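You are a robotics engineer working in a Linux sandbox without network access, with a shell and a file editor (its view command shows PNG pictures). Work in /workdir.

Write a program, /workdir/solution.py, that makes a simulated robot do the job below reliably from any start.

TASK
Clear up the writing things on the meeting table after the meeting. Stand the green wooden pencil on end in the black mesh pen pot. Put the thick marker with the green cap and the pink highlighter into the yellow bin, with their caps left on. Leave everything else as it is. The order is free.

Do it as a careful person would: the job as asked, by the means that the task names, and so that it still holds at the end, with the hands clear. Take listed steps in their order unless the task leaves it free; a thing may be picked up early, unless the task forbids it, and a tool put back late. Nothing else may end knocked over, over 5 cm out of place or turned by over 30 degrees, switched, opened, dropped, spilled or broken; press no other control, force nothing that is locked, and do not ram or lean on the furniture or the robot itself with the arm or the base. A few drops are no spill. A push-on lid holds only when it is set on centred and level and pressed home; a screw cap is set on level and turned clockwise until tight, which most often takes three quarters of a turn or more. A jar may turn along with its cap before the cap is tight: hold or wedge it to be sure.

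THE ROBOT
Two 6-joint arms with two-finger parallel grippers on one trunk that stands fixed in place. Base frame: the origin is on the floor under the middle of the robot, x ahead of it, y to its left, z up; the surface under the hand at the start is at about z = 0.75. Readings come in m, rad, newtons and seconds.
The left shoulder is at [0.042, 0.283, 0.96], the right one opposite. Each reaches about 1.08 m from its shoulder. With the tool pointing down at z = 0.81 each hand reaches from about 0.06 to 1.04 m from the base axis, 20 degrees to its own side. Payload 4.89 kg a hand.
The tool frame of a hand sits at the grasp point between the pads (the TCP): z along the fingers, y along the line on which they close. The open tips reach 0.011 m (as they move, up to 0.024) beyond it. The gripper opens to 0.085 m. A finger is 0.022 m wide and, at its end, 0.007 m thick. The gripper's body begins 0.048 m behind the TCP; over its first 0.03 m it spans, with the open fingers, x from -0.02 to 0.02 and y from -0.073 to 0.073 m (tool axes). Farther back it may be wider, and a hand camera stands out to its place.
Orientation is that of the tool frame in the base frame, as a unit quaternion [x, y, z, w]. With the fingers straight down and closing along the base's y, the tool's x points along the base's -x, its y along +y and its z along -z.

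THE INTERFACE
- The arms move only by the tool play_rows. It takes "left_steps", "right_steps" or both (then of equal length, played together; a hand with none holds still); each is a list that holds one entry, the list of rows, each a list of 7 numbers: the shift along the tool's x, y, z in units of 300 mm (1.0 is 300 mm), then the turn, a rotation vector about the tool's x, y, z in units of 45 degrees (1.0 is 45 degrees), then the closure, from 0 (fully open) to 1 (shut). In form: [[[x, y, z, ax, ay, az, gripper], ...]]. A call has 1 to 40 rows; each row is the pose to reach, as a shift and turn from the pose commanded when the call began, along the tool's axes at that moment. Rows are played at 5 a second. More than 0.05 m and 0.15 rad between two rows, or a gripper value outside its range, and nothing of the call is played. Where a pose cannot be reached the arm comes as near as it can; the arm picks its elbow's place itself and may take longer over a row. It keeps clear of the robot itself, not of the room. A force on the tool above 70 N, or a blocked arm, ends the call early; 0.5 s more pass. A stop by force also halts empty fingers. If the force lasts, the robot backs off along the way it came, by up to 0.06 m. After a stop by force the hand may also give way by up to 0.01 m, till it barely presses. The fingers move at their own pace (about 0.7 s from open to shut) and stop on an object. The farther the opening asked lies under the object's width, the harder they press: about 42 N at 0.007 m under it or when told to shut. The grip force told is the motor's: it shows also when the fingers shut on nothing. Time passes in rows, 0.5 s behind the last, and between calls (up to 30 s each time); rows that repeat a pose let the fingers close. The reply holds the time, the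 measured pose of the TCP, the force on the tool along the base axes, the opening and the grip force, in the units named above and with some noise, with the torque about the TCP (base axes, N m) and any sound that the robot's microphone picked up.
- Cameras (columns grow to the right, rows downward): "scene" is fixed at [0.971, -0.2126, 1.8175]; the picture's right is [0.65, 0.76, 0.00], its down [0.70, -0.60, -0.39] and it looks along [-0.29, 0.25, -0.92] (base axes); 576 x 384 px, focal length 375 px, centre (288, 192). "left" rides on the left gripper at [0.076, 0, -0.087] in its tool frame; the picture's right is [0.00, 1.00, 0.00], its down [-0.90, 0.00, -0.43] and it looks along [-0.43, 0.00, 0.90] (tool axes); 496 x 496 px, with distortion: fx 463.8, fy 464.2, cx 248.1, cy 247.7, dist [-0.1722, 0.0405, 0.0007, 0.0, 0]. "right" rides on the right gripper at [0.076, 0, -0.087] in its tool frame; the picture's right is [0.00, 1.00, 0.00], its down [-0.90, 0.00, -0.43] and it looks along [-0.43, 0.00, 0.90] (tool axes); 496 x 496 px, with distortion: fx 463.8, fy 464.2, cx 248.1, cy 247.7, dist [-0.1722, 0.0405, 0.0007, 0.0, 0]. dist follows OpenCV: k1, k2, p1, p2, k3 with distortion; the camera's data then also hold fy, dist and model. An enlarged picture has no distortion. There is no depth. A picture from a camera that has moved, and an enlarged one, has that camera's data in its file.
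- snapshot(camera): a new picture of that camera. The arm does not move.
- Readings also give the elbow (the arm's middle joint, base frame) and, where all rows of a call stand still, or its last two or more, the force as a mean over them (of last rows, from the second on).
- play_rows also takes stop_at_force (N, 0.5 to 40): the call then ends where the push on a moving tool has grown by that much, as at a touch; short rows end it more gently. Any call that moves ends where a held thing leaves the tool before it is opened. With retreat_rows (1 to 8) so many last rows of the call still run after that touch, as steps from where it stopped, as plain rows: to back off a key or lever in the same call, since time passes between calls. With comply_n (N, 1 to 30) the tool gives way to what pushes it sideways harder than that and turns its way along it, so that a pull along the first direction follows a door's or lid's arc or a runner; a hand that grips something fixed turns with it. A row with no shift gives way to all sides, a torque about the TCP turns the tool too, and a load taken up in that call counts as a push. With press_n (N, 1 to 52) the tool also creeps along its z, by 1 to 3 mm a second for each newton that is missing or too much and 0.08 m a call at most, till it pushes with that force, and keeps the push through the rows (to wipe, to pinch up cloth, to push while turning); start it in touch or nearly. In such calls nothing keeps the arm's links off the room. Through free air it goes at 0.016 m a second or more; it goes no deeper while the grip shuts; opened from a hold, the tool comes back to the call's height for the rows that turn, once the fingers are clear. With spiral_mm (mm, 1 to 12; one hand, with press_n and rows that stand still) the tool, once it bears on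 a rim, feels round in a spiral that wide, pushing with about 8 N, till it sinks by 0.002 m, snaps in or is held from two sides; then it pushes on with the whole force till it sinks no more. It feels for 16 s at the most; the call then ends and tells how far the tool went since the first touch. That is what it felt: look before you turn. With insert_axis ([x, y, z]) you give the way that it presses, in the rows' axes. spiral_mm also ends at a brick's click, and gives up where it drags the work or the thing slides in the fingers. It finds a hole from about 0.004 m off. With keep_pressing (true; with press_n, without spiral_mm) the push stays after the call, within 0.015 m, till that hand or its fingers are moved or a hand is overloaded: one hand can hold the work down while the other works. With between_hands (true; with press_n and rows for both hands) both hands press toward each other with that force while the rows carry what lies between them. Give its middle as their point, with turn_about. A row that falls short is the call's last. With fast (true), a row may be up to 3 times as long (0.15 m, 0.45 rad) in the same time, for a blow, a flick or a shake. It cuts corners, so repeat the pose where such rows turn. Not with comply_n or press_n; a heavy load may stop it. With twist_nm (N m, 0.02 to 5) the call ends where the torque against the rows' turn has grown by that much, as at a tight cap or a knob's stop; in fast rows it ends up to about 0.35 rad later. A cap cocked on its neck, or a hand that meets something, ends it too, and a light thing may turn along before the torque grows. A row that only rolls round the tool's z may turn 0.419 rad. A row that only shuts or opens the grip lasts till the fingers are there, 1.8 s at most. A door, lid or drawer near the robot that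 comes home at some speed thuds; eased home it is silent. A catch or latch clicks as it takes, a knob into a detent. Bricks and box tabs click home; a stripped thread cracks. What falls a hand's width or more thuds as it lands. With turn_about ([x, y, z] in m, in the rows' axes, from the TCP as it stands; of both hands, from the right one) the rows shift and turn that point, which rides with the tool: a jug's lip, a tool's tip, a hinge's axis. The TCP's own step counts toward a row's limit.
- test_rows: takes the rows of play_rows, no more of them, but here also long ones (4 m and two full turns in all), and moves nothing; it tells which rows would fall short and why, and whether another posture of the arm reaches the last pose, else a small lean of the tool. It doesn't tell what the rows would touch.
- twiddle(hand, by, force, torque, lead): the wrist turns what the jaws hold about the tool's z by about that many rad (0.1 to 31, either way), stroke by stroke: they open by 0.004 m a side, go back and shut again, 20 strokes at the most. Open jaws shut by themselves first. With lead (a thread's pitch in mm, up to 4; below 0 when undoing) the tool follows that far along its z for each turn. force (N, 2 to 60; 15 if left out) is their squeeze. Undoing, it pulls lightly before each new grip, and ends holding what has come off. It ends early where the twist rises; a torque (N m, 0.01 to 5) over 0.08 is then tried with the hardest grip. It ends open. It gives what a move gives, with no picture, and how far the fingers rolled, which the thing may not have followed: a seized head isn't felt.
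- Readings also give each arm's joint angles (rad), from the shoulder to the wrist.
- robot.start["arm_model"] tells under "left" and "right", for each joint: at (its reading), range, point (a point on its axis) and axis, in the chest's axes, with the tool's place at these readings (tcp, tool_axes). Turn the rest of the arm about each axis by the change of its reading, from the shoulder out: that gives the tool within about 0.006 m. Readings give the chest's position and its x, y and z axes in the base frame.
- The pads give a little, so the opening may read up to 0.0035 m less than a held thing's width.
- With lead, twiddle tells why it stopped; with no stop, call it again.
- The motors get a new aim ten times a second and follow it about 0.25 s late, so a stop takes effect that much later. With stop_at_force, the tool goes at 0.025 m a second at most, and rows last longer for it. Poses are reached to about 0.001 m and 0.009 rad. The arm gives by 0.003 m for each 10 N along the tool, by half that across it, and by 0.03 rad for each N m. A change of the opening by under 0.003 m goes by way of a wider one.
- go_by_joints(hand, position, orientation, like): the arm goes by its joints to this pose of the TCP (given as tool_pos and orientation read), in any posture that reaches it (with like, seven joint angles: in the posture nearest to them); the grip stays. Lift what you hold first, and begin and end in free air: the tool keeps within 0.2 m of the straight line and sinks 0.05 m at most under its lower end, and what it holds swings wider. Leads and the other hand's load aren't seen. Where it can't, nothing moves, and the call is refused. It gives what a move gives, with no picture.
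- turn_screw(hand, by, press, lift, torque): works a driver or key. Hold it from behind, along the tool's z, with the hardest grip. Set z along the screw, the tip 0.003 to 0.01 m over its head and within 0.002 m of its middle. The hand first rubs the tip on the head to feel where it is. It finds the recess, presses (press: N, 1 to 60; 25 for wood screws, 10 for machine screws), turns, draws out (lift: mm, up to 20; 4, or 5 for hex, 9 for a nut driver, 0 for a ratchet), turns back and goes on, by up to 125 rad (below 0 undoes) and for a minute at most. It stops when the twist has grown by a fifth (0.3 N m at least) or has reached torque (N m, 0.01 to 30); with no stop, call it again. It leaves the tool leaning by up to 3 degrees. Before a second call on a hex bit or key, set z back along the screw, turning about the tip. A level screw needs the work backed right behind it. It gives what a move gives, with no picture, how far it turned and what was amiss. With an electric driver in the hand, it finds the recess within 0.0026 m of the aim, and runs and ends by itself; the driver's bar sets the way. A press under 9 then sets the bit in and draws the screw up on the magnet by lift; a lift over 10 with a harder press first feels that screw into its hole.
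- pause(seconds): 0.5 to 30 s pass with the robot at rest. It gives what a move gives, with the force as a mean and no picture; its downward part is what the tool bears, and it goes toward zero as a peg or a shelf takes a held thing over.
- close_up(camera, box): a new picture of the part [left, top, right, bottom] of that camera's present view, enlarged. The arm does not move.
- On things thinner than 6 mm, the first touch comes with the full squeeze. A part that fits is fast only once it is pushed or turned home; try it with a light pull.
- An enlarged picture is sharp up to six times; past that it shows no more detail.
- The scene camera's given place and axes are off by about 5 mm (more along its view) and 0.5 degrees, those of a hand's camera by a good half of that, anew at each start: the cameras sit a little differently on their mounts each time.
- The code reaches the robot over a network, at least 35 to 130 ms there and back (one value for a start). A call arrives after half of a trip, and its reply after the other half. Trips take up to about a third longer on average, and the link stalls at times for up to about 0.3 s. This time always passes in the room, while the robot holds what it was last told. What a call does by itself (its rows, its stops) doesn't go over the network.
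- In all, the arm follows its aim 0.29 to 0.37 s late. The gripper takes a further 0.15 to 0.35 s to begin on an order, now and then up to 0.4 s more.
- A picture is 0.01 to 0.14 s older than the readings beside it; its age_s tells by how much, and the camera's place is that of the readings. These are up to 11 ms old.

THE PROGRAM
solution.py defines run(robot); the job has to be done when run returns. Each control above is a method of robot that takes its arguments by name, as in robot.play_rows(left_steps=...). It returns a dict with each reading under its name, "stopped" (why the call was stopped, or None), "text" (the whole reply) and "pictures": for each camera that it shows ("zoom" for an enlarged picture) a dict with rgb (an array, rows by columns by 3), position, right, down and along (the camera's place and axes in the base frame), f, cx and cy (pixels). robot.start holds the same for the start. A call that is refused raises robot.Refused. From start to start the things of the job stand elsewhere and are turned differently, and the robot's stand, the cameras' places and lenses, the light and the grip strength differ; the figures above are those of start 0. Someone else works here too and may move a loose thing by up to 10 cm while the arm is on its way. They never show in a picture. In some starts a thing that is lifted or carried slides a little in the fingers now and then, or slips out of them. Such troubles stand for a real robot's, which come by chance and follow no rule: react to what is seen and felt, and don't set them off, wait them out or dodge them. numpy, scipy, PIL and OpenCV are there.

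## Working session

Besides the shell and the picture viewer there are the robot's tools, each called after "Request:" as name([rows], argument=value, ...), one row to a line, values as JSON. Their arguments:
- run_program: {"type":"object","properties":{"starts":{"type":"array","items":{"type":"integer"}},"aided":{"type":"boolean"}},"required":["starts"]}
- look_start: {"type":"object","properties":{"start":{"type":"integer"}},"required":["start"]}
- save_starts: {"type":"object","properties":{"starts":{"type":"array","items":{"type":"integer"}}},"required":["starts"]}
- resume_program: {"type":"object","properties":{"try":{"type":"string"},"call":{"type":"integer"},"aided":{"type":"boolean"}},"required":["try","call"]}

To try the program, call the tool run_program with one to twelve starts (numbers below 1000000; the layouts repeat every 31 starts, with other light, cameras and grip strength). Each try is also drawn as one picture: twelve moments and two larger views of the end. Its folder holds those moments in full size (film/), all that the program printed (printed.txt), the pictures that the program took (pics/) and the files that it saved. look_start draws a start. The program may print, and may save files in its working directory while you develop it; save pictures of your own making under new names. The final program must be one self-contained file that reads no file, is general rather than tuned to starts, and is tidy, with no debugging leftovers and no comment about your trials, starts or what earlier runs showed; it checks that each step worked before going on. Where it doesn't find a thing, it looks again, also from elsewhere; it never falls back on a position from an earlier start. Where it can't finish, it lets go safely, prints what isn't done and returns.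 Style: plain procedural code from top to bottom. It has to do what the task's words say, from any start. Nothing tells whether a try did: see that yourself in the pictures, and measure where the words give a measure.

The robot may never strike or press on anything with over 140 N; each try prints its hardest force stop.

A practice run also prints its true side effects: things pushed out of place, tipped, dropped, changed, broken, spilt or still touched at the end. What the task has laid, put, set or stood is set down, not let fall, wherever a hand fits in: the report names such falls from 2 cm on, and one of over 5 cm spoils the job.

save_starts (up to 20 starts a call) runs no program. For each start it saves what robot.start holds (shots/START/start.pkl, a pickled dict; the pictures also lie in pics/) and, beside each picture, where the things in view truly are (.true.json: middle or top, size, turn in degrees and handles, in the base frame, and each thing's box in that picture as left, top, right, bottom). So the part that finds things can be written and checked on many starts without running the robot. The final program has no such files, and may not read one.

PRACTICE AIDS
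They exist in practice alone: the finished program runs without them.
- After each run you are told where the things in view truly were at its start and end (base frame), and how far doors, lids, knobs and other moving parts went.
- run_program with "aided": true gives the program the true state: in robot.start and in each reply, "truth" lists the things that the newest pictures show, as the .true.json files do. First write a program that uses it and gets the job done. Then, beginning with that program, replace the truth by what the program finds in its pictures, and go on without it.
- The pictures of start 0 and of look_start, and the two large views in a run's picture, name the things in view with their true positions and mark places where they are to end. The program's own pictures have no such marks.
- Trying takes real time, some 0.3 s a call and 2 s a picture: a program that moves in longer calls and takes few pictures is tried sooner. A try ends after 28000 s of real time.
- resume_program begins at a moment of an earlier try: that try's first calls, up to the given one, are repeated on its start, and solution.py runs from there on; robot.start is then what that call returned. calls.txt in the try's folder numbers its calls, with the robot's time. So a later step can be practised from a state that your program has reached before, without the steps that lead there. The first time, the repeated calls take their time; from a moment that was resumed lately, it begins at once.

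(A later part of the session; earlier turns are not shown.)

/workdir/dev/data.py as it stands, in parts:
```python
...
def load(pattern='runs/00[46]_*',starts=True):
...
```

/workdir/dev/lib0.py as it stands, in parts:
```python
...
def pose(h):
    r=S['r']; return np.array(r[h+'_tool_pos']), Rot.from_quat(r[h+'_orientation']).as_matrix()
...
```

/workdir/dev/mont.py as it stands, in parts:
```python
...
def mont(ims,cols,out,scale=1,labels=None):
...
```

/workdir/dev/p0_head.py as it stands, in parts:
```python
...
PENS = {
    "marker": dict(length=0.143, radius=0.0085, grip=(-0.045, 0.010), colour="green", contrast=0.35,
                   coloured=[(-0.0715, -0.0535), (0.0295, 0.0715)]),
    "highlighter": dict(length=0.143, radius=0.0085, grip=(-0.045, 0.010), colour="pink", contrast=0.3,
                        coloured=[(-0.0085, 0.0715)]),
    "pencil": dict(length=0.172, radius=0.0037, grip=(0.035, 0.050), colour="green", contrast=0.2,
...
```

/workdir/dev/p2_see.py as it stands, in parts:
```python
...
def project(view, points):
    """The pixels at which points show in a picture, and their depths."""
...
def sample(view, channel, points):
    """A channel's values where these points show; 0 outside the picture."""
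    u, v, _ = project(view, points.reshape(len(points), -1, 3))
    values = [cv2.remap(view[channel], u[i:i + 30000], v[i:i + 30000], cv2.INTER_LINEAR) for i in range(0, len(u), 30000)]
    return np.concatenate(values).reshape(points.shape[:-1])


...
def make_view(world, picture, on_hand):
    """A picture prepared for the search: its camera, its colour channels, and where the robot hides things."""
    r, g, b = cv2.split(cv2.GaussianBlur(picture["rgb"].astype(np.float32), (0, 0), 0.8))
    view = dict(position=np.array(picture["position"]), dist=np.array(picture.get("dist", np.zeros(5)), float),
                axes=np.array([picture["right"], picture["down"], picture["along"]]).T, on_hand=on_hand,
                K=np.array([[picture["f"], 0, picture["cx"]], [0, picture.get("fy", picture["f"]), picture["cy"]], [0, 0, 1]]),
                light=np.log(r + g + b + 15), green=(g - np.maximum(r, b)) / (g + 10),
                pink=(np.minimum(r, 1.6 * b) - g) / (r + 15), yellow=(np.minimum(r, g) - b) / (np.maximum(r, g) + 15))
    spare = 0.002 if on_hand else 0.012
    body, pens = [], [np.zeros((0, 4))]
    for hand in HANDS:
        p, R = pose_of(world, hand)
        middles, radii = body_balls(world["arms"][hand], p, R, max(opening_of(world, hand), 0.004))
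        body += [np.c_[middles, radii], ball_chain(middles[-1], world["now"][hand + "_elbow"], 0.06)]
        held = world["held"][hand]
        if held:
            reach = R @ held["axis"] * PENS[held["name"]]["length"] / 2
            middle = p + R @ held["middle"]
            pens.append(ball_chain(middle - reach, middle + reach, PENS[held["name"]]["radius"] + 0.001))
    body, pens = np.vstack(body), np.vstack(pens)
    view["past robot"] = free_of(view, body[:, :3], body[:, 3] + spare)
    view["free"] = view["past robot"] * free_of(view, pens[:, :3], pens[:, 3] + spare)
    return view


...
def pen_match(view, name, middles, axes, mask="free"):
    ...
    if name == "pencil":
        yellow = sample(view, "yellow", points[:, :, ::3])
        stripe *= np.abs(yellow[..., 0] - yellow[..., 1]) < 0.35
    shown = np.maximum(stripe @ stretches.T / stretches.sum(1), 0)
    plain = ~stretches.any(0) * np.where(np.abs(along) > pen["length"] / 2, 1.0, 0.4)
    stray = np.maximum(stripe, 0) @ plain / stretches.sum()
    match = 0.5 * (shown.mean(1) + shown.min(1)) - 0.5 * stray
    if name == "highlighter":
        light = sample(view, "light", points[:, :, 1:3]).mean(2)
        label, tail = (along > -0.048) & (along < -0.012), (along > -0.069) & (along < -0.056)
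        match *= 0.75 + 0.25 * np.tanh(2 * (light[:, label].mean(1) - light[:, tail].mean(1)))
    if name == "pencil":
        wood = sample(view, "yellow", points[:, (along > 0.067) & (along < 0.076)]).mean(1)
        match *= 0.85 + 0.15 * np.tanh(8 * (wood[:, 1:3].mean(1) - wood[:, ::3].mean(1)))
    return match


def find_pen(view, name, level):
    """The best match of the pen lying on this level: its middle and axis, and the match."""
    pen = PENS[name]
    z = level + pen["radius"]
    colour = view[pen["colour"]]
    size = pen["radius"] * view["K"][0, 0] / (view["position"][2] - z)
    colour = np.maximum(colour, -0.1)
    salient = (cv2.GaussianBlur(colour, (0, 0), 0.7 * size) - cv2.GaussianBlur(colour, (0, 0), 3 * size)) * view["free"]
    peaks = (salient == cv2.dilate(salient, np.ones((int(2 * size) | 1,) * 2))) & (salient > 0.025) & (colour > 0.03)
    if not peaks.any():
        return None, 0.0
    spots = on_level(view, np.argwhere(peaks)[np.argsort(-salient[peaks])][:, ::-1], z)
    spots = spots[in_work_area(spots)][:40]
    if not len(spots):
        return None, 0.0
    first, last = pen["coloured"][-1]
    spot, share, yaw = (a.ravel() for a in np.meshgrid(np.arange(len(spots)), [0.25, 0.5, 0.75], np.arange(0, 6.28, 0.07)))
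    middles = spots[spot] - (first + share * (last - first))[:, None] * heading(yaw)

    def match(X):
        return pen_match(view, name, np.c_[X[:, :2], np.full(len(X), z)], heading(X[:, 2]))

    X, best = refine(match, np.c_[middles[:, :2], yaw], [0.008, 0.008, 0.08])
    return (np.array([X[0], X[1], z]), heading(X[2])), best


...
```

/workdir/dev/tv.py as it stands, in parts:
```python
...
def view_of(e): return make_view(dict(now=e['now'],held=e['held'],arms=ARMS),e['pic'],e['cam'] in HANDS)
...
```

```bash
cd /workdir && cat dev/p3_plan.py dev/aided1.py
```

```text
# ---------------------------------------------------------------- planning

HOVER = 0.13        # the hand waits and looks this far from where it grips or lets go
EASY_GAP = 0.018    # a wider gap than this is no better


def jaw_opening(name, spare):
    return 2 * PENS[name]["radius"] + spare


def grasp_poses(world, name, X):
    """Tool poses that grip the lying pen, the finger tips just over what it lies on.

    X holds the place along the pen, the tool's pitch along it, and by its sign the camera's side.
    Also returned: the pen's middle and axis in the tool frame.
    """
    middle, axis = world[name]
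    place, pitch, flip = X.T
    R = turns("ZYX", np.arctan2(axis[1], axis[0]) + np.pi * (flip < 0), pitch, np.pi)
    depth = 0.024 * np.cos(pitch) + 0.011 * np.abs(np.sin(pitch))
    p = middle + place[:, None] * axis - 0.017 * R[:, :, 2]
    p[:, 2] = middle[2] - PENS[name]["radius"] + 0.0007 + depth
    back = np.swapaxes(R, 1, 2)
    return p, R, apply(back, middle - p), apply(back, axis)


def grasp_merit(world, hand, name, X):
    """Up to EASY_GAP for a grasp in reach and with room for the hand, below 0 for one that can't be made."""
    arm = world["arms"][hand]
    p, R = grasp_poses(world, name, X)[:2]
    out = unit(UP - R[:, :, 2])
    middles, radii = body_balls(arm, p, R, jaw_opening(name, 0.022))
    room = np.min([clearance(world, middles + d * out[:, None], radii, [name]) for d in (0, 0.03, 0.06, 0.1)], 0)
    upper = radii > 0.01
    low = (middles[:, upper, 2] - radii[upper]).min(1) - world["table"]
    far = np.maximum(out_of_reach(arm, p, R), out_of_reach(arm, p + HOVER * out, R))
    return np.minimum(np.minimum(room, low), EASY_GAP) - 3 * far


def tool_poses(pen_middle, pen_frame, held_middle, held_axis):
    """Tool poses that put the held pen at these frames (x along the pen, y along the jaws)."""
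    across = unit(np.array([0.0, 1.0, 0.0]) - held_axis[..., 1:2] * held_axis)
    across = across * np.where(np.cross(held_axis, across)[..., 2:] > 0, -1, 1)
    R = pen_frame @ np.stack([held_axis, across, np.cross(held_axis, across)], -2)
    return pen_middle - apply(R, held_middle), R


def place_limits(world, goal):
    """The ranges of the numbers that describe a placing; see place_poses."""
    if goal == "bin":
        return [-0.07, -0.06, -np.pi, -0.2, -0.9, 0.0, 0.0], [0.07, 0.06, np.pi, 0.2, 0.9, 0.022, 1.0]
    if goal == "pot":
        return [-np.pi, 0.0, -np.pi], [np.pi, 0.2, np.pi]
    return [0.62, -0.3, -np.pi], [0.82, 0.3, np.pi]


def place_poses(world, name, goal, held_middle, held_axis, X):
    """Tool poses that set the pen down, the way out from each, and what speaks against each (in metres).

    bin:   X holds the pen's place in the bin, its yaw, tilt and roll, its height and the slant of the way out.
    pot:   X holds the way the pencil leans, its lean and its roll.
    table: X holds the pen's place and yaw.
    """
    pen = PENS[name]
    if goal == "bin":
        x, y, yaw, tilt, roll, gap, slant = X.T
        fall = gap + pen["length"] / 2 * np.abs(np.sin(tilt))
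        middle = np.c_[x, y, BIN_FLOOR + pen["radius"] + fall] @ turns("ZYX", world["bin"][2], 0, 0).T
        middle += [*world["bin"][:2], world["table"]]
        p, R = tool_poses(middle, turns("ZYX", world["bin"][2] + yaw, tilt, roll), held_middle, held_axis)
        out = unit((1 - slant[:, None]) * UP - slant[:, None] * R[:, :, 2])
        return p, R, out, 0.3 * fall + 1.5 * np.maximum(fall - 0.013, 0)
    if goal == "pot":
        way, lean, roll = X.T
        frame = turns("ZYX", way, lean - np.pi / 2, roll)
        middle = [*world["pot"], world["table"] + POT_FLOOR] + pen["length"] / 2 * frame[:, :, 0]
        top_first = np.where(dot(held_middle, held_axis) < 0, 1, -1)[..., None]
        p, R = tool_poses(middle, frame, held_middle, held_axis * top_first)
        cost = 0.03 * np.abs(lean - 0.14) + 0.01 * (1 + R[:, 2, 2]) + 0.01 * np.maximum(-R[:, 2, 0], 0)
        return p, R, np.tile(UP, (len(X), 1)), cost - 0.002
    x, y, yaw = X.T
    middle = np.c_[x, y, np.full(len(X), world["table"] + pen["radius"] + 0.001)]
    p, R = tool_poses(middle, turns("ZYX", yaw, 0, 0), held_middle, held_axis)
    room = clearance(world, *pen_balls(name, middle, heading(yaw)), [name])
    cost = 0.02 * np.hypot(x - 0.68, y) + 0.2 * np.maximum(0.07 - room, 0)
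    return p, R, unit(UP - R[:, :, 2]), cost


def place_merit(world, hand, name, goal, held_middle, held_axis, X):
    """Like grasp_merit, for a placing with the pen held in this way."""
    arm = world["arms"][hand]
    p, R, out, cost = place_poses(world, name, goal, held_middle, held_axis, X)
    middles, radii = body_balls(arm, p, R, jaw_opening(name, 0.010))
    floor = world["table"] + (BIN_FLOOR if goal == "bin" else -0.002)
    sunk = np.maximum(floor - (middles[..., 2] - radii).min(1), 0)
    if goal != "pot":
        pen, pen_radii = pen_balls(name, p + apply(R, held_middle), apply(R, held_axis))
        middles, radii = np.concatenate([middles, pen], 1), np.r_[radii, pen_radii]
    room = np.min([clearance(world, middles + d * out[:, None], radii, [name])
                   for d in (0, 0.02, 0.04, 0.06, 0.08, 0.1)], 0)
    far = np.maximum(out_of_reach(arm, p, R), out_of_reach(arm, p + HOVER * out, R))
    return np.minimum(room, EASY_GAP) - 3 * (far + sunk) - cost


def plan_grasp(world, hand, name, goal, anywhere=False):
    """The best grasp for taking the pen to the goal, with its merit.

    With anywhere, it is as if the pen lay handy: the merit is that of the placing alone.
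    """
    def merit(X):
        held = grasp_poses(world, name, X[:, :3])[2:]
        placing = place_merit(world, hand, name, goal, *held, X[:, 3:])
        taking = EASY_GAP if anywhere else grasp_merit(world, hand, name, X[:, :3])
        liking = 0.006 * X[:, 1] ** 2 + 0.04 * np.abs(X[:, 0]) + 0.002 * (goal == "pot") * (X[:, 0] < 0)
        return np.minimum(taking, placing) + 0.2 * (np.maximum(taking, placing) - EASY_GAP) - liking

    near, far = PENS[name]["grip"]
    stretches = [(near, far)]
    if name == "pencil":
        stretches = [(near, far), (-far, -near)] if goal == "pot" else [(-far, far)]
    low, high = place_limits(world, goal)
    plans = [search(merit, [a, -0.55, flip, *low], [b, 0.55, flip, *high]) for a, b in stretches for flip in (-1, 1)]
    X, best = max(plans, key=lambda plan: plan[1])
    return X[:3], X[3:], best


def plan_place(world, hand, goal, first=None):
    """The best placing of what the hand holds: its numbers, the tool's pose, the way out and the merit."""
    held = world["held"][hand]
    grip = held["name"], goal, held["middle"], held["axis"]

    def merit(X):
        change = 0 if first is None else 0.002 * np.minimum(np.linalg.norm(X - first, axis=1), 1)
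        return place_merit(world, hand, *grip, X) - change

    X, best = search(merit, *place_limits(world, goal), first)
    p, R, out, _ = place_poses(world, *grip, X[None])
    return X, p[0], R[0], out[0], best


def plan_view(world, hand, target, distance):
    """A pose near the present one from which the hand's camera looks steeply down on the target, or None."""
    arm = world["arms"][hand]
    place, along = world["mounts"][hand]
    p0, R0 = pose_of(world, hand)
    roll0 = roll_of(arm, p0, R0)

    def poses(X):
        z = unit(np.c_[X[:, :2], -np.ones(len(X))])
        R = turns("ZYX", X[:, 2], 0, np.pi)
        x = unit(R[:, :, 0] - z * dot(z, R[:, :, 0])[:, None])
        R = np.stack([x, np.cross(z, x), z], -1)
        aim = unit(along + [0.1, 0, 0])
        return target - apply(R, place + distance * aim), R, apply(R, aim)

    def merit(X):
        p, R, sight = poses(X)
        cramped = np.maximum(0.04 - room_along(world, hand, p, R), 0) + np.maximum(world["table"] + 0.15 - p[:, 2], 0)
        return (-100 * (out_of_reach(arm, p, R) + cramped) - 3 * (1 + sight[:, 2]) - (1 + R[:, 2, 2])
                - 0.08 * np.abs(roll_of(arm, p, R) - roll0))

    X, best = search(merit, [-1, -1, -np.pi], [1, 1, np.pi])
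    p, R, _ = poses(X[None])
    return (p[0], R[0]) if best > -2.5 else None


import pickle,time
LOG=[]
OUT=open('log.txt','w')
import builtins
def print(*a): builtins.print(*a,file=OUT,flush=True)
def snap(world,cam,tag):
    r=world['robot'].snapshot(camera=cam)
    LOG.append(dict(tag=tag,cam=cam,pic=r['pictures'][cam],truth=r.get('truth'),now={k:v for k,v in world['now'].items() if k not in('pictures','truth','text')},held=dict(world['held'])))
    take_truth(world,r['truth']); return r
def zoom(world,P,rad,tag):
    c=world['robot'].start['pictures']['scene']; d=P-c['position']; z=d@c['along']; u,v=c['cx']+c['f']*(d@c['right'])/z,c['cy']+c['f']*(d@c['down'])/z; k=c['f']*rad/z
    r=world['robot'].close_up(camera='scene',box=[int(max(0,u-1.5*k)),int(max(0,v-k)),int(min(576,u+1.5*k)),int(min(384,v+k))])
    LOG.append(dict(tag=tag,cam='zoom',pic=r['pictures']['zoom'],truth=r.get('truth'),now={k:v for k,v in world['now'].items() if k not in('pictures','truth','text')},held=dict(world['held'])))
def take_truth(world,truth):
    T={t['name']:t for t in truth}
    if 'parts bin' in T: world['bin']=np.array([*T['parts bin']['centre'][:2],np.radians(T['parts bin']['yaw'])])
    if 'pen pot' in T: world['pot']=np.array(T['pen pot']['centre'][:2])
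    for n,k in (('marker','whiteboard marker'),('highlighter','highlighter'),('pencil','pencil')):
        if k in T:
            t=T[k]; a=heading(np.radians(t['yaw']))*(-1 if n=='pencil' else 1)
            held=[h for h in HANDS if world['held'][h] and world['held'][h]['name']==n]
            if held:
                p,R=pose_of(world,held[0]); print('   in hand',n,np.round(R.T@(t['centre']-p),4),'model',np.round(world['held'][held[0]]['middle'],4),'tilt',t['tilt'],'model',round(np.degrees(np.arccos(abs((R@world['held'][held[0]]['axis'])[2]))),1))
            else:
                new=(np.array(t['centre'])+(0.0025*a if n!='pencil' else 0),a)
                if world[n] is not None and np.linalg.norm(world[n][0]-new[0])>0.003: print('   MOVED',n,world[n][0],t)
                world[n]=new
def st(world,h,tag):
    n=world['now']; print(tag,'t',n['t'],n[h+'_tool_pos'],'F',n[h+'_force'],'open',n[h+'_opening'],n[h+'_grip_force'],(n['stopped'] or '')[:160],[k for k in n if 'sound' in k or 'heard' in k])
def run(robot):
    s=robot.start
    world=dict(robot=robot,now=s,table=TABLE_GUESS,arms={h:arm_geometry(s,h) for h in HANDS},opening={h:FULL_OPENING for h in HANDS},held={h:None for h in HANDS},mounts={},bin=None,pot=None,marker=None,highlighter=None,pencil=None)
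    for h in HANDS:
        p,R=pose_of(world,h); c=s['pictures'][h]; world['mounts'][h]=(R.T@(c['position']-p),R.T@c['along'])
    take_truth(world,s['truth'])
    try:
      for name,goal in (('marker','bin'),('highlighter','bin'),('pencil','pot')):
       for attempt in range(3):
        snap(world,'scene','scene')
        if goal=='bin' and lies_in_bin(world,name): break
        zoom(world,np.array([0.8,0,0.75]),0.35,'zoom table')
        t0=time.process_time()
        plans={h:plan_grasp(world,h,name,goal) for h in HANDS}
        h=max(HANDS,key=lambda h:plans[h][2]); G,X,m=plans[h]
        print('==',name,h,{h:round(plans[h][2],4) for h in HANDS},np.round(G,3),np.round(X,3),round(time.process_time()-t0,1))
        park(world,HANDS[1-HANDS.index(h)])
        world['opening'][h]=FULL_OPENING
        v=plan_view(world,h,np.array([*world[goal][:2],0.8]),0.36); travel(world,h,*v); snap(world,h,'view '+goal)
        for k in range(3):
            p,R,hm,ha=[v[0] for v in grasp_poses(world,name,G[None])]; out=unit(UP-R[:,2])
            travel(world,h,p+HOVER*out,R); old=world[name][0]; snap(world,h,'hover '+name); st(world,h,'hover')
            if np.linalg.norm(old-world[name][0])<0.003: break
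            G,X,m=plan_grasp(world,h,name,goal)
        o=jaw_opening(name,0.022); world['opening'][h]=o
        move_straight(world,h,p+0.04*out,R,step=0.02); snap(world,h,'low '+name); st(world,h,'low')
        move_gently(world,h,p+0.005*out,R)
        short=move_gently(world,h,p-0.006*UP,R,step=0.0015); st(world,h,'touch'); print('   touch dz',pose_of(world,h)[0]-p); pass
        p1=pose_of(world,h)[0]; move_straight(world,h,p1+UP*(0.0007+tip_reach(2*PENS[name]['radius'])-tip_reach(o)),R); st(world,h,'back')
        set_opening(world,h,0); st(world,h,'grip')
        p1,R1=pose_of(world,h); world['held'][h]=dict(name=name,middle=R1.T@(world[name][0]-p1),axis=R1.T@world[name][1]); world[name]=None
        move_straight(world,h,p+HOVER*out,R,step=0.02); st(world,h,'lift'); snap(world,h,'lifted '+name); snap(world,'scene','lifted '+name)
        if opening_of(world,h)<0.003: world['held'][h]=None; continue
        X,p,R,out,m=plan_place(world,h,goal,X); print('   place',np.round(X,3),round(m,4))
        travel(world,h,p+HOVER*out,R); st(world,h,'over'); snap(world,h,'over '+goal); snap(world,'scene','over '+goal); zoom(world,np.array([*world[goal][:2],0.85]),0.22,'zoom over '+goal)
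        if opening_of(world,h)<0.003: print(world['now']['text']); world['held'][h]=None; snap(world,'scene','lost'); continue
        X,p,R,out,m=plan_place(world,h,goal,X); move_straight(world,h,p+HOVER*out,R)
        if goal=='pot':
            move_gently(world,h,p+0.01*UP,R); p=p+heading(X[0])*(0.032-0.094*np.tan(X[1])); move_gently(world,h,p+0.006*UP,R)
        short=move_gently(world,h,p-(0.006*UP if goal=='pot' else 0),R,step=0.002 if goal=='pot' else 0.005); st(world,h,'down %.4f'%short); snap(world,h,'down '+goal)
        if goal=='bin' and world['now']['stopped']: move_straight(world,h,pose_of(world,h)[0]+0.003*UP)
        set_opening(world,h,jaw_opening(name,0.010)); world['held'][h]=None; st(world,h,'open')
        if goal=='pot': out=-R[:,2]
        move_gently(world,h,pose_of(world,h)[0]+HOVER*out,R); st(world,h,'out'); snap(world,h,'out '+goal)
        world['opening'][h]=FULL_OPENING
        v=plan_view(world,h,np.array([*world[goal][:2],0.8]),0.36); travel(world,h,*v); r=snap(world,h,'check '+goal); print([(t['name'],t['centre'],t.get('yaw'),t.get('tilt')) for t in r['truth']])
        break
      for h in HANDS: park(world,h)
      snap(world,'scene','end'); zoom(world,np.array([*world['pot'],0.8]),0.15,'zoom end pot'); zoom(world,np.array([*world['bin'][:2],0.8]),0.18,'zoom end bin')
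    finally:
        pickle.dump(LOG,open('log.pkl','wb'))
```

```bash
cd /workdir && cat dev/data.py dev/tv.py dev/tv_pen.py dev/mont.py dev/showlog.py
```

```text
import pickle,glob,json,numpy as np
def load(pattern='runs/00[46]_*',starts=True):
    D=[]
    if starts:
        for d in sorted(glob.glob('shots/*')):
            s=pickle.load(open(d+'/start.pkl','rb')); T={}
            for c in ('scene','left','right'):
                for t in json.load(open(f'{d}/pics/000_{c}.true.json'))['things']: T[t['name']]=t
            for c in ('scene','left','right'): D.append(dict(run=d,tag='start',cam=c,pic=s['pictures'][c],T=T,now=s,held={'left':None,'right':None}))
    for d in sorted(glob.glob(pattern)):
        T={}
        for e in pickle.load(open(d+'/log.pkl','rb')):
            T=dict(T); T.update({t['name']:t for t in e['truth'] or []}); e['T']=T; e['run']=d; D.append(e)
    return D
import sys,time,collections; sys.path.insert(0,'dev')
from data import *
for f in ('p0_head','p1_move','p2_see','p3_plan'): exec(open(f'dev/{f}.py').read())
s0=pickle.load(open('shots/0/start.pkl','rb')); ARMS={h:arm_geometry(s0,h) for h in HANDS}
def view_of(e): return make_view(dict(now=e['now'],held=e['held'],arms=ARMS),e['pic'],e['cam'] in HANDS)
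def true_pen(T,name):
    k={'marker':'whiteboard marker'}.get(name,name)
    if k not in T: return None
    t=T[k]; c=np.array(t['centre'])
    if name=='pencil': return c,None,t['tilt']
    return c,None,t['tilt']
exec(open('dev/tv.py').read())
D=load(); R=collections.defaultdict(list); t0=time.time()
for e in D:
    if not any(e['tag'].startswith(k) for k in('start','hover','zoom table','check bin','view')): continue
    if e['tag']=='start' and int(e['run'].split('/')[1])%2: continue
    v=view_of(e)
    for name in PENS:
        tp=true_pen(e['T'],name)
        if tp is None: continue
        pose,m=find_pen(v,name,0.75)
        err=np.inf if pose is None else np.linalg.norm((pose[0]-(0.0045*pose[1] if name!='pencil' else 0)-tp[0])[:2])
        R[name,'hand' if e['cam'] in HANDS else e['cam']].append((m,err,e['run'],e['tag'],e['cam'],None if pose is None else np.degrees(np.arctan2(pose[1][1],pose[1][0])),tp[0]))
print(time.time()-t0)
pickle.dump(R,open('dev/R.pkl','wb'))
for k,L in sorted(R.items()):
    m=np.array([l[0] for l in L]); err=np.array([l[1] for l in L]); ok=err<0.02
    print(k,'right',ok.sum(),'match pct',np.round(np.percentile(m[ok],[0,5,25,50,95]),2),'err',np.round(1e3*np.percentile(err[ok],[50,90,100]),1),'wrong',(~ok).sum())
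    for l in sorted([l for l in L if l[1]>=0.02],key=lambda l:-l[0])[:3]: print('     ',round(l[0],2),round(l[1],3),l[2:5])
    own=[l for l in L if l[3]=='hover '+k[0]]
    if own: print('   hover',[(round(l[0],2),round(float(l[1])*1e3,1),round(l[5])) for l in own])
import cv2,numpy as np,sys
def mont(ims,cols,out,scale=1,labels=None):
    h=max(i.shape[0] for i in ims);w=max(i.shape[1] for i in ims)
    rows=(len(ims)+cols-1)//cols
    M=np.zeros((rows*h,cols*w,3),np.uint8)
    for k,i in enumerate(ims):
        i=i.copy()
        if labels: cv2.putText(i,str(labels[k]),(3,15),0,0.5,(255,255,255),1)
        M[k//cols*h:k//cols*h+i.shape[0],k%cols*w:k%cols*w+i.shape[1]]=i
    if scale!=1: M=cv2.resize(M,None,fx=scale,fy=scale,interpolation=cv2.INTER_AREA)
    cv2.imwrite(out,M)
if __name__=='__main__':
    out=sys.argv[1];cols=int(sys.argv[2]);sc=float(sys.argv[3])
    mont([cv2.imread(f) for f in sys.argv[4:]],cols,out,sc,[f.replace('pics/','')[-28:] for f in sys.argv[4:]])
import pickle,sys,numpy as np
for f in sys.argv[1:]:
    L=pickle.load(open(f+'/log.pkl','rb')); last={}
    print(f)
    for e in L:
        for t in e['truth'] or []:
            if t['name'] in('parts bin','pen pot'):
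                k=(t['centre'],t['yaw'])
                if t['name'] in last and last[t['name']]!=k: print('  ',e['tag'],e['now']['t'],t['name'],last[t['name']],'->',k)
                last[t['name']]=k
```

View /workdir/start0/pics/000_scene.png

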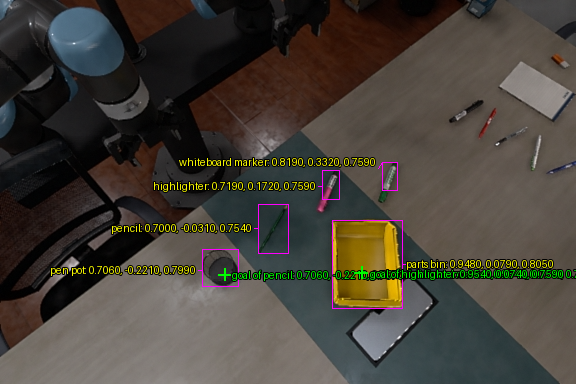

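```bash
cd /workdir && ls runs/006_start8 runs/006_start8/pics && cat runs/006_start8/log.txt | cut -c1-260 | head -60; nproc
```

```text
runs/006_start8:
calls.txt
film
film.png
log.pkl
log.txt
pics
printed.txt
solution.py

runs/006_start8/pics:
000_left.json
000_left.png
000_right.json
000_right.png
000_scene.json
000_scene.png
001_scene.json
001_scene.png
002_zoom.json
002_zoom.png
007_left.json
007_left.png
011_left.json
011_left.png
014_left.json
014_left.png
021_left.json
021_left.png
022_scene.json
022_scene.png
025_left.json
025_left.png
026_scene.json
026_scene.png
027_zoom.json
027_zoom.png
031_left.json
031_left.png
036_left.json
036_left.png
038_left.json
038_left.png
039_scene.json
039_scene.png
040_zoom.json
040_zoom.png
046_right.json
046_right.png
051_right.json
051_right.png
053_right.json
053_right.png
060_right.json
060_right.png
061_scene.json
061_scene.png
063_right.json
063_right.png
064_scene.json
064_scene.png
065_zoom.json
065_zoom.png
069_right.json
069_right.png
074_right.json
074_right.png
076_right.json
076_right.png
077_scene.json
077_scene.png
078_zoom.json
078_zoom.png
081_right.json
081_right.png
085_right.json
085_right.png
087_right.json
087_right.png
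094_right.json
094_right.png
095_scene.json
095_scene.png
097_right.json
097_right.png
098_scene.json
098_scene.png
099_zoom.json
099_zoom.png
105_right.json
105_right.png
108_right.json
108_right.png
111_right.json
111_right.png
113_scene.json
113_scene.png
114_zoom.json
114_zoom.png
115_zoom.json
115_zoom.png
== marker left {'left': 0.017, 'right': -0.1973} [-0.    -0.204 -1.   ] [-0.009 -0.001  0.773  0.024  0.204  0.001  0.455] 10.1
hover t 28.3 [0.826, 0.2647, 0.9069] F [0.0, -0.3, 0.3] open 0.0851 0.1  []
low t 30.1 [0.8212, 0.2723, 0.8154] F [0.2, -0.4, 0.1] open 0.0388 0.0  []
touch t 34.6 [0.8209, 0.2762, 0.7744] F [-0.5, 0.3, -0.2] open 0.0388 0.0 stopped in row 9 (left hand): the force on the tool changed by as much as was asked; the commanded pose now lies on the row's line, as far along as the tool got []
   touch dz [-1.34191743e-05 -5.42924025e-04 -2.53046259e-03]
back t 35.5 [0.8213, 0.2755, 0.7764] F [-0.1, -0.2, -0.1] open 0.0388 0.1  []
grip t 37.7 [0.8213, 0.2756, 0.7765] F [-0.5, -0.1, 0.8] open 0.0168 35.6  []
lift t 39.8 [0.8252, 0.2661, 0.906] F [0.1, -0.2, -0.2] open 0.0168 35.6  []
   in hand marker [ 0.0027 -0.      0.0179] model [0.0006 0.0001 0.018 ] tilt 90 model 89.9
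   in hand marker [ 0.0027 -0.      0.0179] model [0.0006 0.0001 0.018 ] tilt 90 model 89.9
   place [-0.002 -0.001  0.774  0.013  0.206  0.002  0.433] 0.0171
over t 46.8 [0.9188, 0.0172, 0.9133] F [0.0, -0.3, -0.1] open 0.0168 36.0  []
   in hand marker [0.0026 0.0003 0.0188] model [0.0006 0.0001 0.018 ] tilt 91 model 88.9
   in hand marker [0.0026 0.0003 0.0188] model [0.0006 0.0001 0.018 ] tilt 91 model 88.9
down 0.0006 t 55.0 [0.933, 0.0096, 0.7837] F [0.5, -0.4, 1.1] open 0.0168 35.6 stopped in row 27 (left hand): the force on the tool changed by as much as was asked; the commanded pose now lies on the row's line, as far along as the tool go []
   in hand marker [ 0.0027 -0.0002  0.019 ] model [0.0006 0.0001 0.018 ] tilt 91 model 89.3
open t 57.8 [0.9327, 0.0097, 0.7872] F [-0.3, -1.1, 0.4] open 0.0269 0.1  []
out t 63.9 [0.9208, 0.019, 0.9161] F [0.3, -0.1, 0.4] open 0.0269 0.0  []
[('whiteboard marker', [0.94, 0.006, 0.765], -85.0, 90), ('parts bin', [0.937, 0.006, 0.805], 142.0, 0), ('pencil', [0.7, -0.081, 0.754], -70.0, 90), ('pen pot', [0.859, -0.272, 0.799], -11.0, 0), ('highlighter', [0.719, 0.122, 0.759], -70.0, 90), ('marker cap
== highlighter right {'left': 0.0054, 'right': 0.0058} [-0.01  -0.113  1.   ] [ 0.02  -0.     2.297  0.141  0.25   0.003  0.368] 9.3
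hover t 103.7 [0.715, 0.1381, 0.9052] F [-0.1, 0.2, 0.8] open 0.0851 0.0  []
low t 105.6 [0.7142, 0.1335, 0.8169] F [0.0, 0.2, -0.2] open 0.0389 0.1  []
touch t 110.1 [0.7153, 0.1313, 0.7735] F [0.4, -0.6, 0.9] open 0.0389 0.5 stopped in row 7 (right hand): the force on the tool changed by as much as was asked; the commanded pose now lies on the row's line, as far along as the tool go []
   touch dz [-0.0004314   0.0003196  -0.00278832]
back t 111.0 [0.7153, 0.1314, 0.7757] F [-0.8, 0.0, -0.4] open 0.0389 0.1  []
grip t 113.1 [0.7154, 0.1315, 0.7758] F [-0.4, -0.9, -0.3] open 0.0168 35.4  []
lift t 115.2 [0.7115, 0.1368, 0.9075] F [0.0, -0.2, 0.0] open 0.0168 35.7  []
   in hand highlighter [ 0.0084 -0.      0.0185] model [ 0.0106 -0.0002  0.0182] tilt 90 model 89.5
   in hand highlighter [ 0.0084 -0.      0.0185] model [ 0.0106 -0.0002  0.0182] tilt 90 model 89.5
   place [2.100e-02 0.000e+00 2.313e+00 1.510e-01 2.490e-01 2.000e-03 3.850e-01] 0.006
over t 118.6 [0.9052, 0.0277, 0.9219] F [-0.4, -0.2, 0.0] open 0.0168 35.9  []
   in hand highlighter [0.0086 0.0002 0.0181] model [ 0.0106 -0.0002  0.0182] tilt 98 model 81.3
   in hand highlighter [0.0086 0.0002 0.0181] model [ 0.0106 -0.0002  0.0182] tilt 98 model 81.3
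down 0.0081 t 126.7 [0.9152, 0.0284, 0.8025] F [-0.2, 0.1, 0.4] open 0.0168 35.6 stopped in row 27 (right hand): the force on the tool changed by as much as was asked; the commanded pose now lies on the row's line, as far along as the tool g []
   in hand highlighter [ 0.0082 -0.0001  0.0178] model [ 0.0106 -0.0002  0.0182] tilt 98 model 81.7
open t 129.5 [0.9144, 0.0283, 0.8054] F [-0.2, 1.1, 0.8] open 0.0275 0.0  []
out t 135.6 [0.9028, 0.0252, 0.9345] F [0.1, 0.1, 0.6] open 0.0275 0.1  []
[('whiteboard marker', [0.94, 0.007, 0.765], -85.0, 90), ('parts bin', [0.937, 0.006, 0.805], 142.0, 0), ('pencil', [0.7, -0.081, 0.754], -70.0, 90), ('pen pot', [0.859, -0.272, 0.799], -11.0, 0), ('highlighter', [0.928, 0.024, 0.778], -167.0, 78), ('highlight
== pencil right {'left': 0.013, 'right': 0.0131} [0.037 0.55  1.   ] [ 0.838  0.14  -0.003] 9.0
hover t 162.7 [0.6717, -0.0066, 0.9021] F [0.0, 0.9, 0.1] open 0.0852 0.0  []
low t 164.4 [0.6801, -0.0271, 0.8138] F [-0.3, 0.5, 0.6] open 0.0299 0.1  []
touch t 168.9 [0.6846, -0.0353, 0.7758] F [0.6, 0.5, 0.8] open 0.0299 0.1 stopped in row 9 (right hand): the force on the tool changed by as much as was asked; the commanded pose now lies on the row's line, as far along as the tool go []
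   touch dz [ 0.00028394  0.00260873 -0.00141015]
back t 169.8 [0.6847, -0.0363, 0.7767] F [0.4, 0.8, 0.4] open 0.0299 0.1  []
grip t 171.7 [0.6847, -0.0363, 0.7767] F [-0.5, -0.2, -0.5] open 0.0083 35.8  []
lift t 173.8 [0.673, -0.0038, 0.9037] F [1.0, 0.3, -0.6] open 0.0076 35.9  []
   in hand pencil [-0.0277 -0.0002  0.0448] model [-0.0284 -0.0011  0.044 ] tilt 90 model 90.0
   in hand pencil [-0.0277 -0.0002  0.0448] model [-0.0284 -0.0011  0.044 ] tilt 90 model 90.0
   place [ 0.838  0.14  -0.003] 0.0164
over t 180.5 [0.8571, -0.2778, 1.0171] F [-0.8, 0.8, -0.4] open 0.0076 35.4  []
   in hand pencil [-0.0283  0.0002  0.046 ] model [-0.0284 -0.0011  0.044 ] tilt 8 model 8.0
   in hand pencil [-0.0283  0.0002  0.046 ] model [-0.0284 -0.0011  0.044 ] tilt 8 model 8.0
down 0.0073 t 190.6 [0.8696, -0.2617, 0.8904] F [1.1, -0.4, 0.9] open 0.0073 35.9 stopped in row 5 (right hand): the force on the tool changed by as much as was asked; the commanded pose now lies on the row's line, as far along as the tool go []
   in hand pencil [-0.028  -0.0001  0.0452] model [-0.0284 -0.0011  0.044 ] tilt 8 model 8.0
open t 192.6 [0.8695, -0.2617, 0.8905] F [-0.1, 0.2, 0.5] open 0.0172 0.0  []
out t 198.4 [0.8023, -0.336, 0.9726] F [0.0, 0.4, 0.8] open 0.0172 0.1  []
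[('whiteboard marker', [0.94, 0.007, 0.765], -85.0, 90), ('parts bin', [0.937, 0.006, 0.805], 142.0, 0), ('pencil', [0.88, -0.248, 0.84], 75.0, 8), ('pen pot', [0.86, -0.271, 0.799], -12.0, 0), ('highlighter', [0.928, 0.024, 0.778], -167.0, 78), ('highlighter 
2
```

```bash
cd /workdir && python3 dev/mont.py dev/m1.png 3 1 runs/006_start8/pics/051_right.png runs/006_start8/pics/053_right.png runs/006_start8/pics/060_right.png runs/006_start8/pics/011_left.png runs/006_start8/pics/085_right.png runs/006_start8/pics/094_right.png
```

```text
(no output)
```

View /workdir/dev/m1.png

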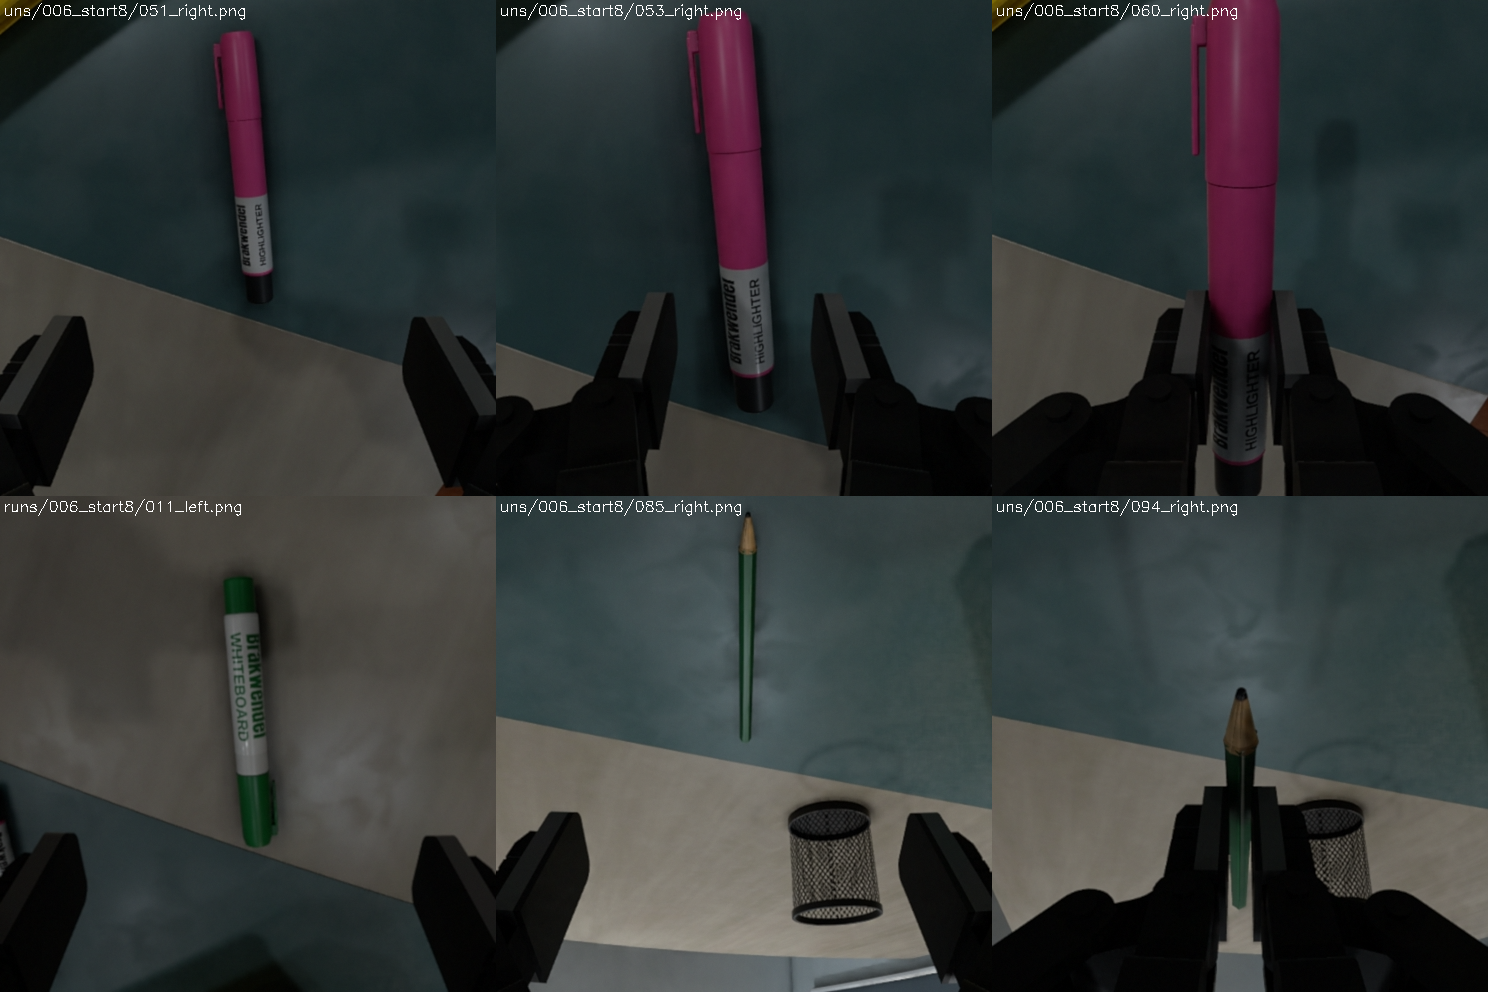

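```bash
cd /workdir && python3 - <<'E'
s=open('dev/p2_see.py').read()
old=s[s.index('        light = sample(view, "light", points[:, :, 1:3]).mean(2)'):s.index('    if name == "pencil":\n        wood')]
new='''        light = sample(view, "light", points) @ [-0.5, 0.5, 0.5, -0.5]
        label, tail = (along > -0.048) & (along < -0.012), (along > -0.069) & (along < -0.056)
        match *= 0.6 + 0.4 * np.tanh(2 * (light[:, label].mean(1) - light[:, tail].mean(1)))
'''
s=s.replace(old,new); open('dev/p2_see.py','w').write(s)
E
python3 dev/tv_pen.py
```

```text
59.562124490737915
('highlighter', 'hand') right 41 match pct [0.01 0.27 0.72 0.85 0.92] err [ 5.4  9.3 16.5] wrong 51
      0.76 0.266 ('runs/006_start12', 'view bin', 'left')
      0.76 0.266 ('runs/006_start12', 'check bin', 'left')
      0.74 0.275 ('runs/006_start3', 'check bin', 'left')
   hover [(0.9, 4.0, -63), (0.92, 3.2, -62), (0.9, 1.9, -63), (0.86, 6.9, -63), (0.82, 1.3, -63), (0.92, 5.1, -62), (0.9, 3.2, -63), (0.91, 1.7, -63), (0.88, 6.9, -63)]
('highlighter', 'scene') right 10 match pct [0.81 0.81 0.82 0.85 0.87] err [ 7.2 12.9 18.2] wrong 0
('highlighter', 'zoom') right 13 match pct [0.58 0.64 0.82 0.83 0.86] err [ 6.7 15.2 18.2] wrong 11
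      0.89 0.031 ('runs/006_start5', 'zoom table', 'zoom')
      0.87 0.029 ('runs/006_start3', 'zoom table', 'zoom')
      0.72 0.298 ('runs/006_start8', 'zoom table', 'zoom')
('marker', 'hand') right 47 match pct [0.16 0.54 0.66 0.73 0.81] err [ 5.2  7.9 10.4] wrong 45
      0.19 0.119 ('runs/006_start8', 'view bin', 'left')
      0.19 0.08 ('runs/006_start7', 'hover highlighter', 'left')
      0.19 0.11 ('runs/004_start0', 'view bin', 'left')
   hover [(0.67, 1.7, -66), (0.7, 2.0, -64), (0.71, 2.5, -64), (0.68, 7.4, -64), (0.63, 8.2, -64), (0.63, 7.4, -64), (0.65, 5.5, -64), (0.65, 3.0, -64), (0.57, 5.7, -65)]
('marker', 'scene') right 10 match pct [0.51 0.53 0.6  0.64 0.7 ] err [ 9.2 12.5 17.7] wrong 0
('marker', 'zoom') right 17 match pct [0.15 0.19 0.54 0.71 0.81] err [ 6.9 11.3 15.3] wrong 7
      0.32 0.029 ('runs/006_start7', 'zoom table', 'zoom')
      0.2 0.083 ('runs/006_start10', 'zoom table', 'zoom')
      0.2 0.093 ('runs/006_start3', 'zoom table', 'zoom')
('pencil', 'hand') right 49 match pct [0.13 0.39 0.69 0.77 0.92] err [ 4.4  8.6 18. ] wrong 43
      0.66 0.047 ('runs/004_start0', 'view pot', 'left')
      0.31 0.368 ('runs/006_start8', 'hover marker', 'left')
      0.31 0.398 ('runs/006_start9', 'hover marker', 'left')
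   hover [(0.75, 4.6, 110), (0.85, 3.8, 110), (0.79, 2.9, 110), (0.64, 8.5, 110), (0.7, 3.0, 110), (0.82, 5.2, 110), (0.75, 0.5, 110), (0.81, 0.5, 110), (0.81, 0.8, 110)]
('pencil', 'scene') right 10 match pct [0.57 0.59 0.62 0.65 0.73] err [ 8.3 12.  13.6] wrong 0
('pencil', 'zoom') right 17 match pct [0.2  0.28 0.63 0.69 0.8 ] err [ 6.8 17.9 18.2] wrong 7
      0.62 0.02 ('runs/006_start12', 'zoom table', 'zoom')
      0.6 0.025 ('runs/006_start12', 'zoom table', 'zoom')
      0.46 0.244 ('runs/006_start8', 'zoom table', 'zoom')
```

```bash
cd /workdir && cat > dev/t2.py <<'E'
exec(open('dev/tv.py').read())
from mont import mont
def draw_pen(im,v,name,pose,col=(0,255,255)):
    L=PENS[name]['length']/2
    u,w,_=project(v,np.array([pose[0]-L*pose[1],pose[0]+L*pose[1]]))
    cv2.line(im,(int(u[0]),int(w[0])),(int(u[1]),int(w[1])),col,1); cv2.circle(im,(int(u[1]),int(w[1])),4,col,1)
D=load(starts=False); ims=[];lab=[]
for e in D:
    for run,tag,name in (('runs/006_start12','view bin','highlighter'),('runs/006_start3','check bin','highlighter'),('runs/006_start8','zoom table','pencil'),('runs/004_start0','view pot','pencil')):
        if e['run']==run and e['tag']==tag:
            v=view_of(e); pose,m=find_pen(v,name,0.75); im=e['pic']['rgb'][...,::-1].copy()
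            if pose is not None: draw_pen(im,v,name,pose)
            ims.append(im); lab.append(f'{run} {tag} {name} {m:.2f}')
mont(ims,4,'dev/m1.png',0.8,lab)
E
python3 dev/t2.py
```

```text
(no output)
```

View /workdir/dev/m1.png

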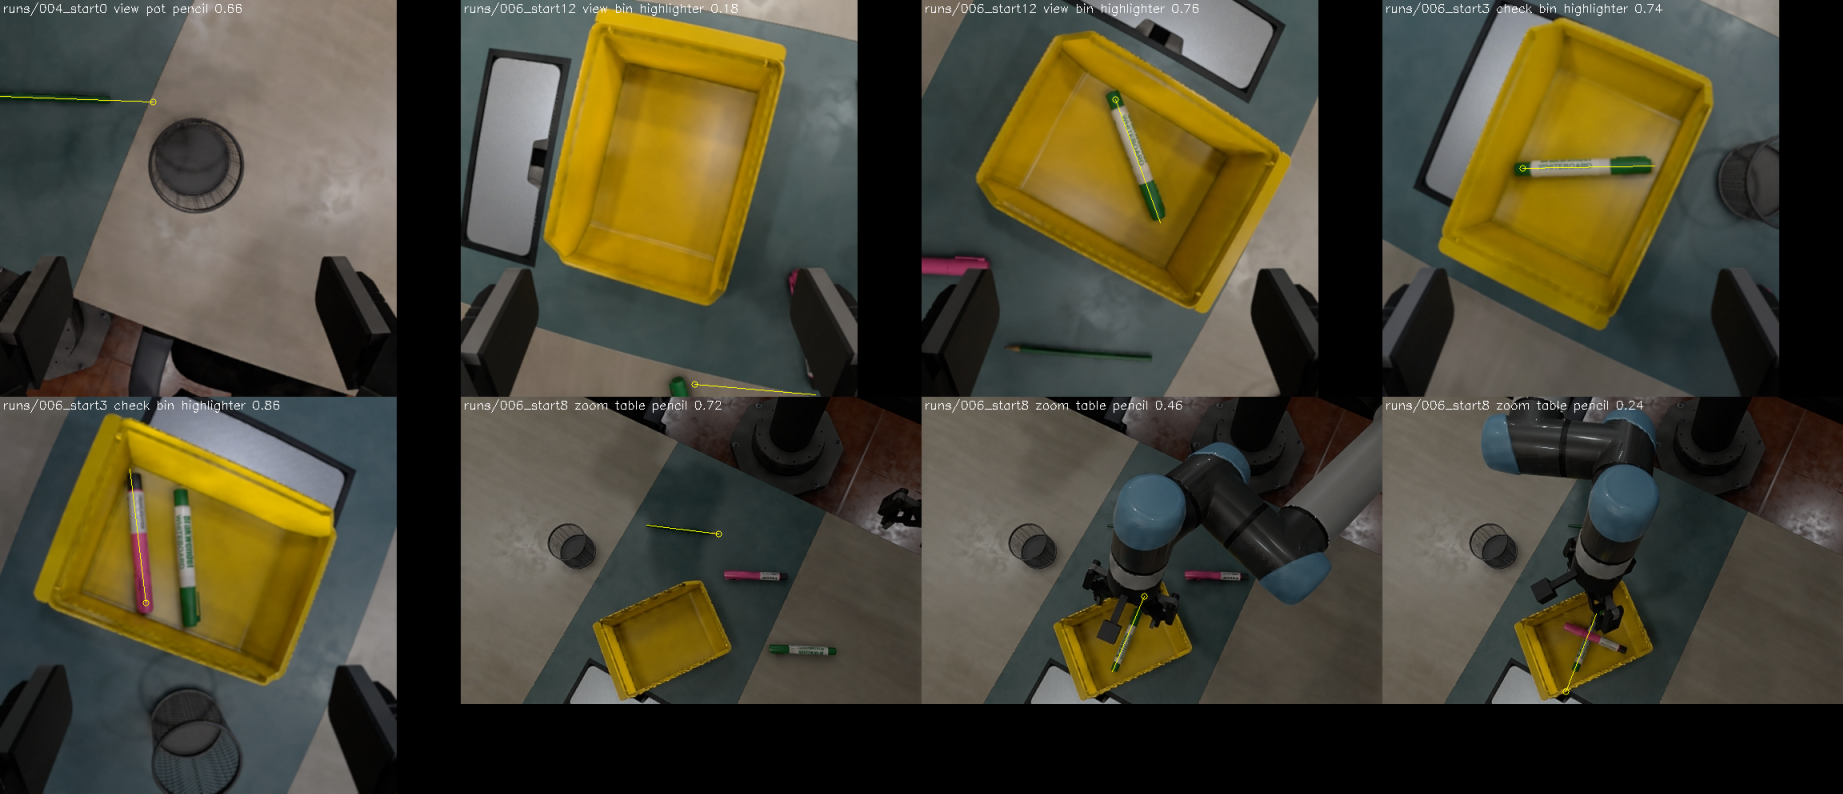

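```bash
cd /workdir && python3 - <<'E'
s=open('dev/p2_see.py').read()
old=s[s.index('                light=np.log(r + g + b + 15)'):s.index('    spare = 0.002 if on_hand')]
new='''                light=np.log(r + g + b + 15), yellow=(np.minimum(r, g) - b) / (np.maximum(r, g) + 15),
                green=np.maximum((g - np.maximum(r, b)) / (g + 10), -0.05),
                pink=np.maximum((np.minimum(r, 1.6 * b) - g) / (r + 15), 0.0))
'''
s=s.replace(old,new).replace("    colour = np.maximum(colour, -0.1)\n",""); open('dev/p2_see.py','w').write(s)
E
python3 dev/tv_pen.py
```

```text
56.95082402229309
('highlighter', 'hand') right 38 match pct [0.26 0.45 0.8  0.88 0.93] err [ 5.   9.3 19.3] wrong 54
      0.57 0.027 ('runs/006_start10', 'view bin', 'right')
      0.55 0.095 ('shots/18', 'start', 'right')
      0.52 0.061 ('shots/12', 'start', 'right')
   hover [(0.92, 3.5, -63), (0.94, 0.4, -64), (0.93, 2.3, -63), (0.88, 7.2, -63), (0.87, 1.4, -64), (0.95, 3.8, -63), (0.92, 2.4, -63), (0.93, 0.1, -64), (0.9, 7.7, -63)]
('highlighter', 'scene') right 10 match pct [0.84 0.84 0.86 0.87 0.89] err [ 8.6 12.8 15.3] wrong 0
('highlighter', 'zoom') right 15 match pct [0.18 0.45 0.74 0.86 0.9 ] err [ 5.9 14.8 16.5] wrong 9
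      0.53 0.068 ('runs/006_start8', 'zoom table', 'zoom')
      0.24 0.596 ('runs/006_start10', 'zoom table', 'zoom')
      0.16 0.496 ('runs/006_start5', 'zoom table', 'zoom')
('marker', 'hand') right 47 match pct [0.11 0.54 0.67 0.77 0.88] err [ 4.6  8.1 10.3] wrong 45
      0.2 0.11 ('runs/004_start0', 'view bin', 'left')
      0.19 0.119 ('runs/006_start8', 'view bin', 'left')
      0.19 0.083 ('runs/006_start7', 'hover highlighter', 'left')
   hover [(0.68, 1.8, -66), (0.7, 2.0, -64), (0.71, 2.5, -64), (0.68, 7.4, -64), (0.63, 8.3, -64), (0.63, 7.4, -64), (0.65, 5.5, -64), (0.65, 3.1, -64), (0.57, 5.7, -65)]
('marker', 'scene') right 10 match pct [0.48 0.51 0.6  0.64 0.7 ] err [ 9.3 12.6 18. ] wrong 0
('marker', 'zoom') right 16 match pct [0.12 0.17 0.52 0.72 0.84] err [ 6.7 13.7 15.3] wrong 8
      0.22 0.115 ('runs/006_start5', 'zoom table', 'zoom')
      0.2 0.083 ('runs/006_start10', 'zoom table', 'zoom')
      0.2 0.111 ('runs/006_start9', 'zoom table', 'zoom')
('pencil', 'hand') right 48 match pct [0.36 0.4  0.68 0.78 0.92] err [ 4.4  8.8 18. ] wrong 44
      0.66 0.047 ('runs/004_start0', 'view pot', 'left')
      0.31 0.368 ('runs/006_start8', 'hover marker', 'left')
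      0.31 0.398 ('runs/006_start9', 'hover marker', 'left')
   hover [(0.75, 4.6, 110), (0.82, 7.0, 110), (0.79, 2.9, 110), (0.64, 8.5, 110), (0.7, 3.4, 110), (0.81, 5.1, 110), (0.66, 0.8, 110), (0.81, 0.5, 110), (0.81, 1.5, 110)]
('pencil', 'scene') right 10 match pct [0.57 0.59 0.62 0.65 0.73] err [ 8.1 12.1 13.6] wrong 0
('pencil', 'zoom') right 16 match pct [0.3  0.41 0.6  0.69 0.8 ] err [ 6.9 17.8 18.1] wrong 8
      0.62 0.02 ('runs/006_start12', 'zoom table', 'zoom')
      0.6 0.025 ('runs/006_start12', 'zoom table', 'zoom')
      0.38 0.242 ('runs/006_start8', 'zoom table', 'zoom')
```

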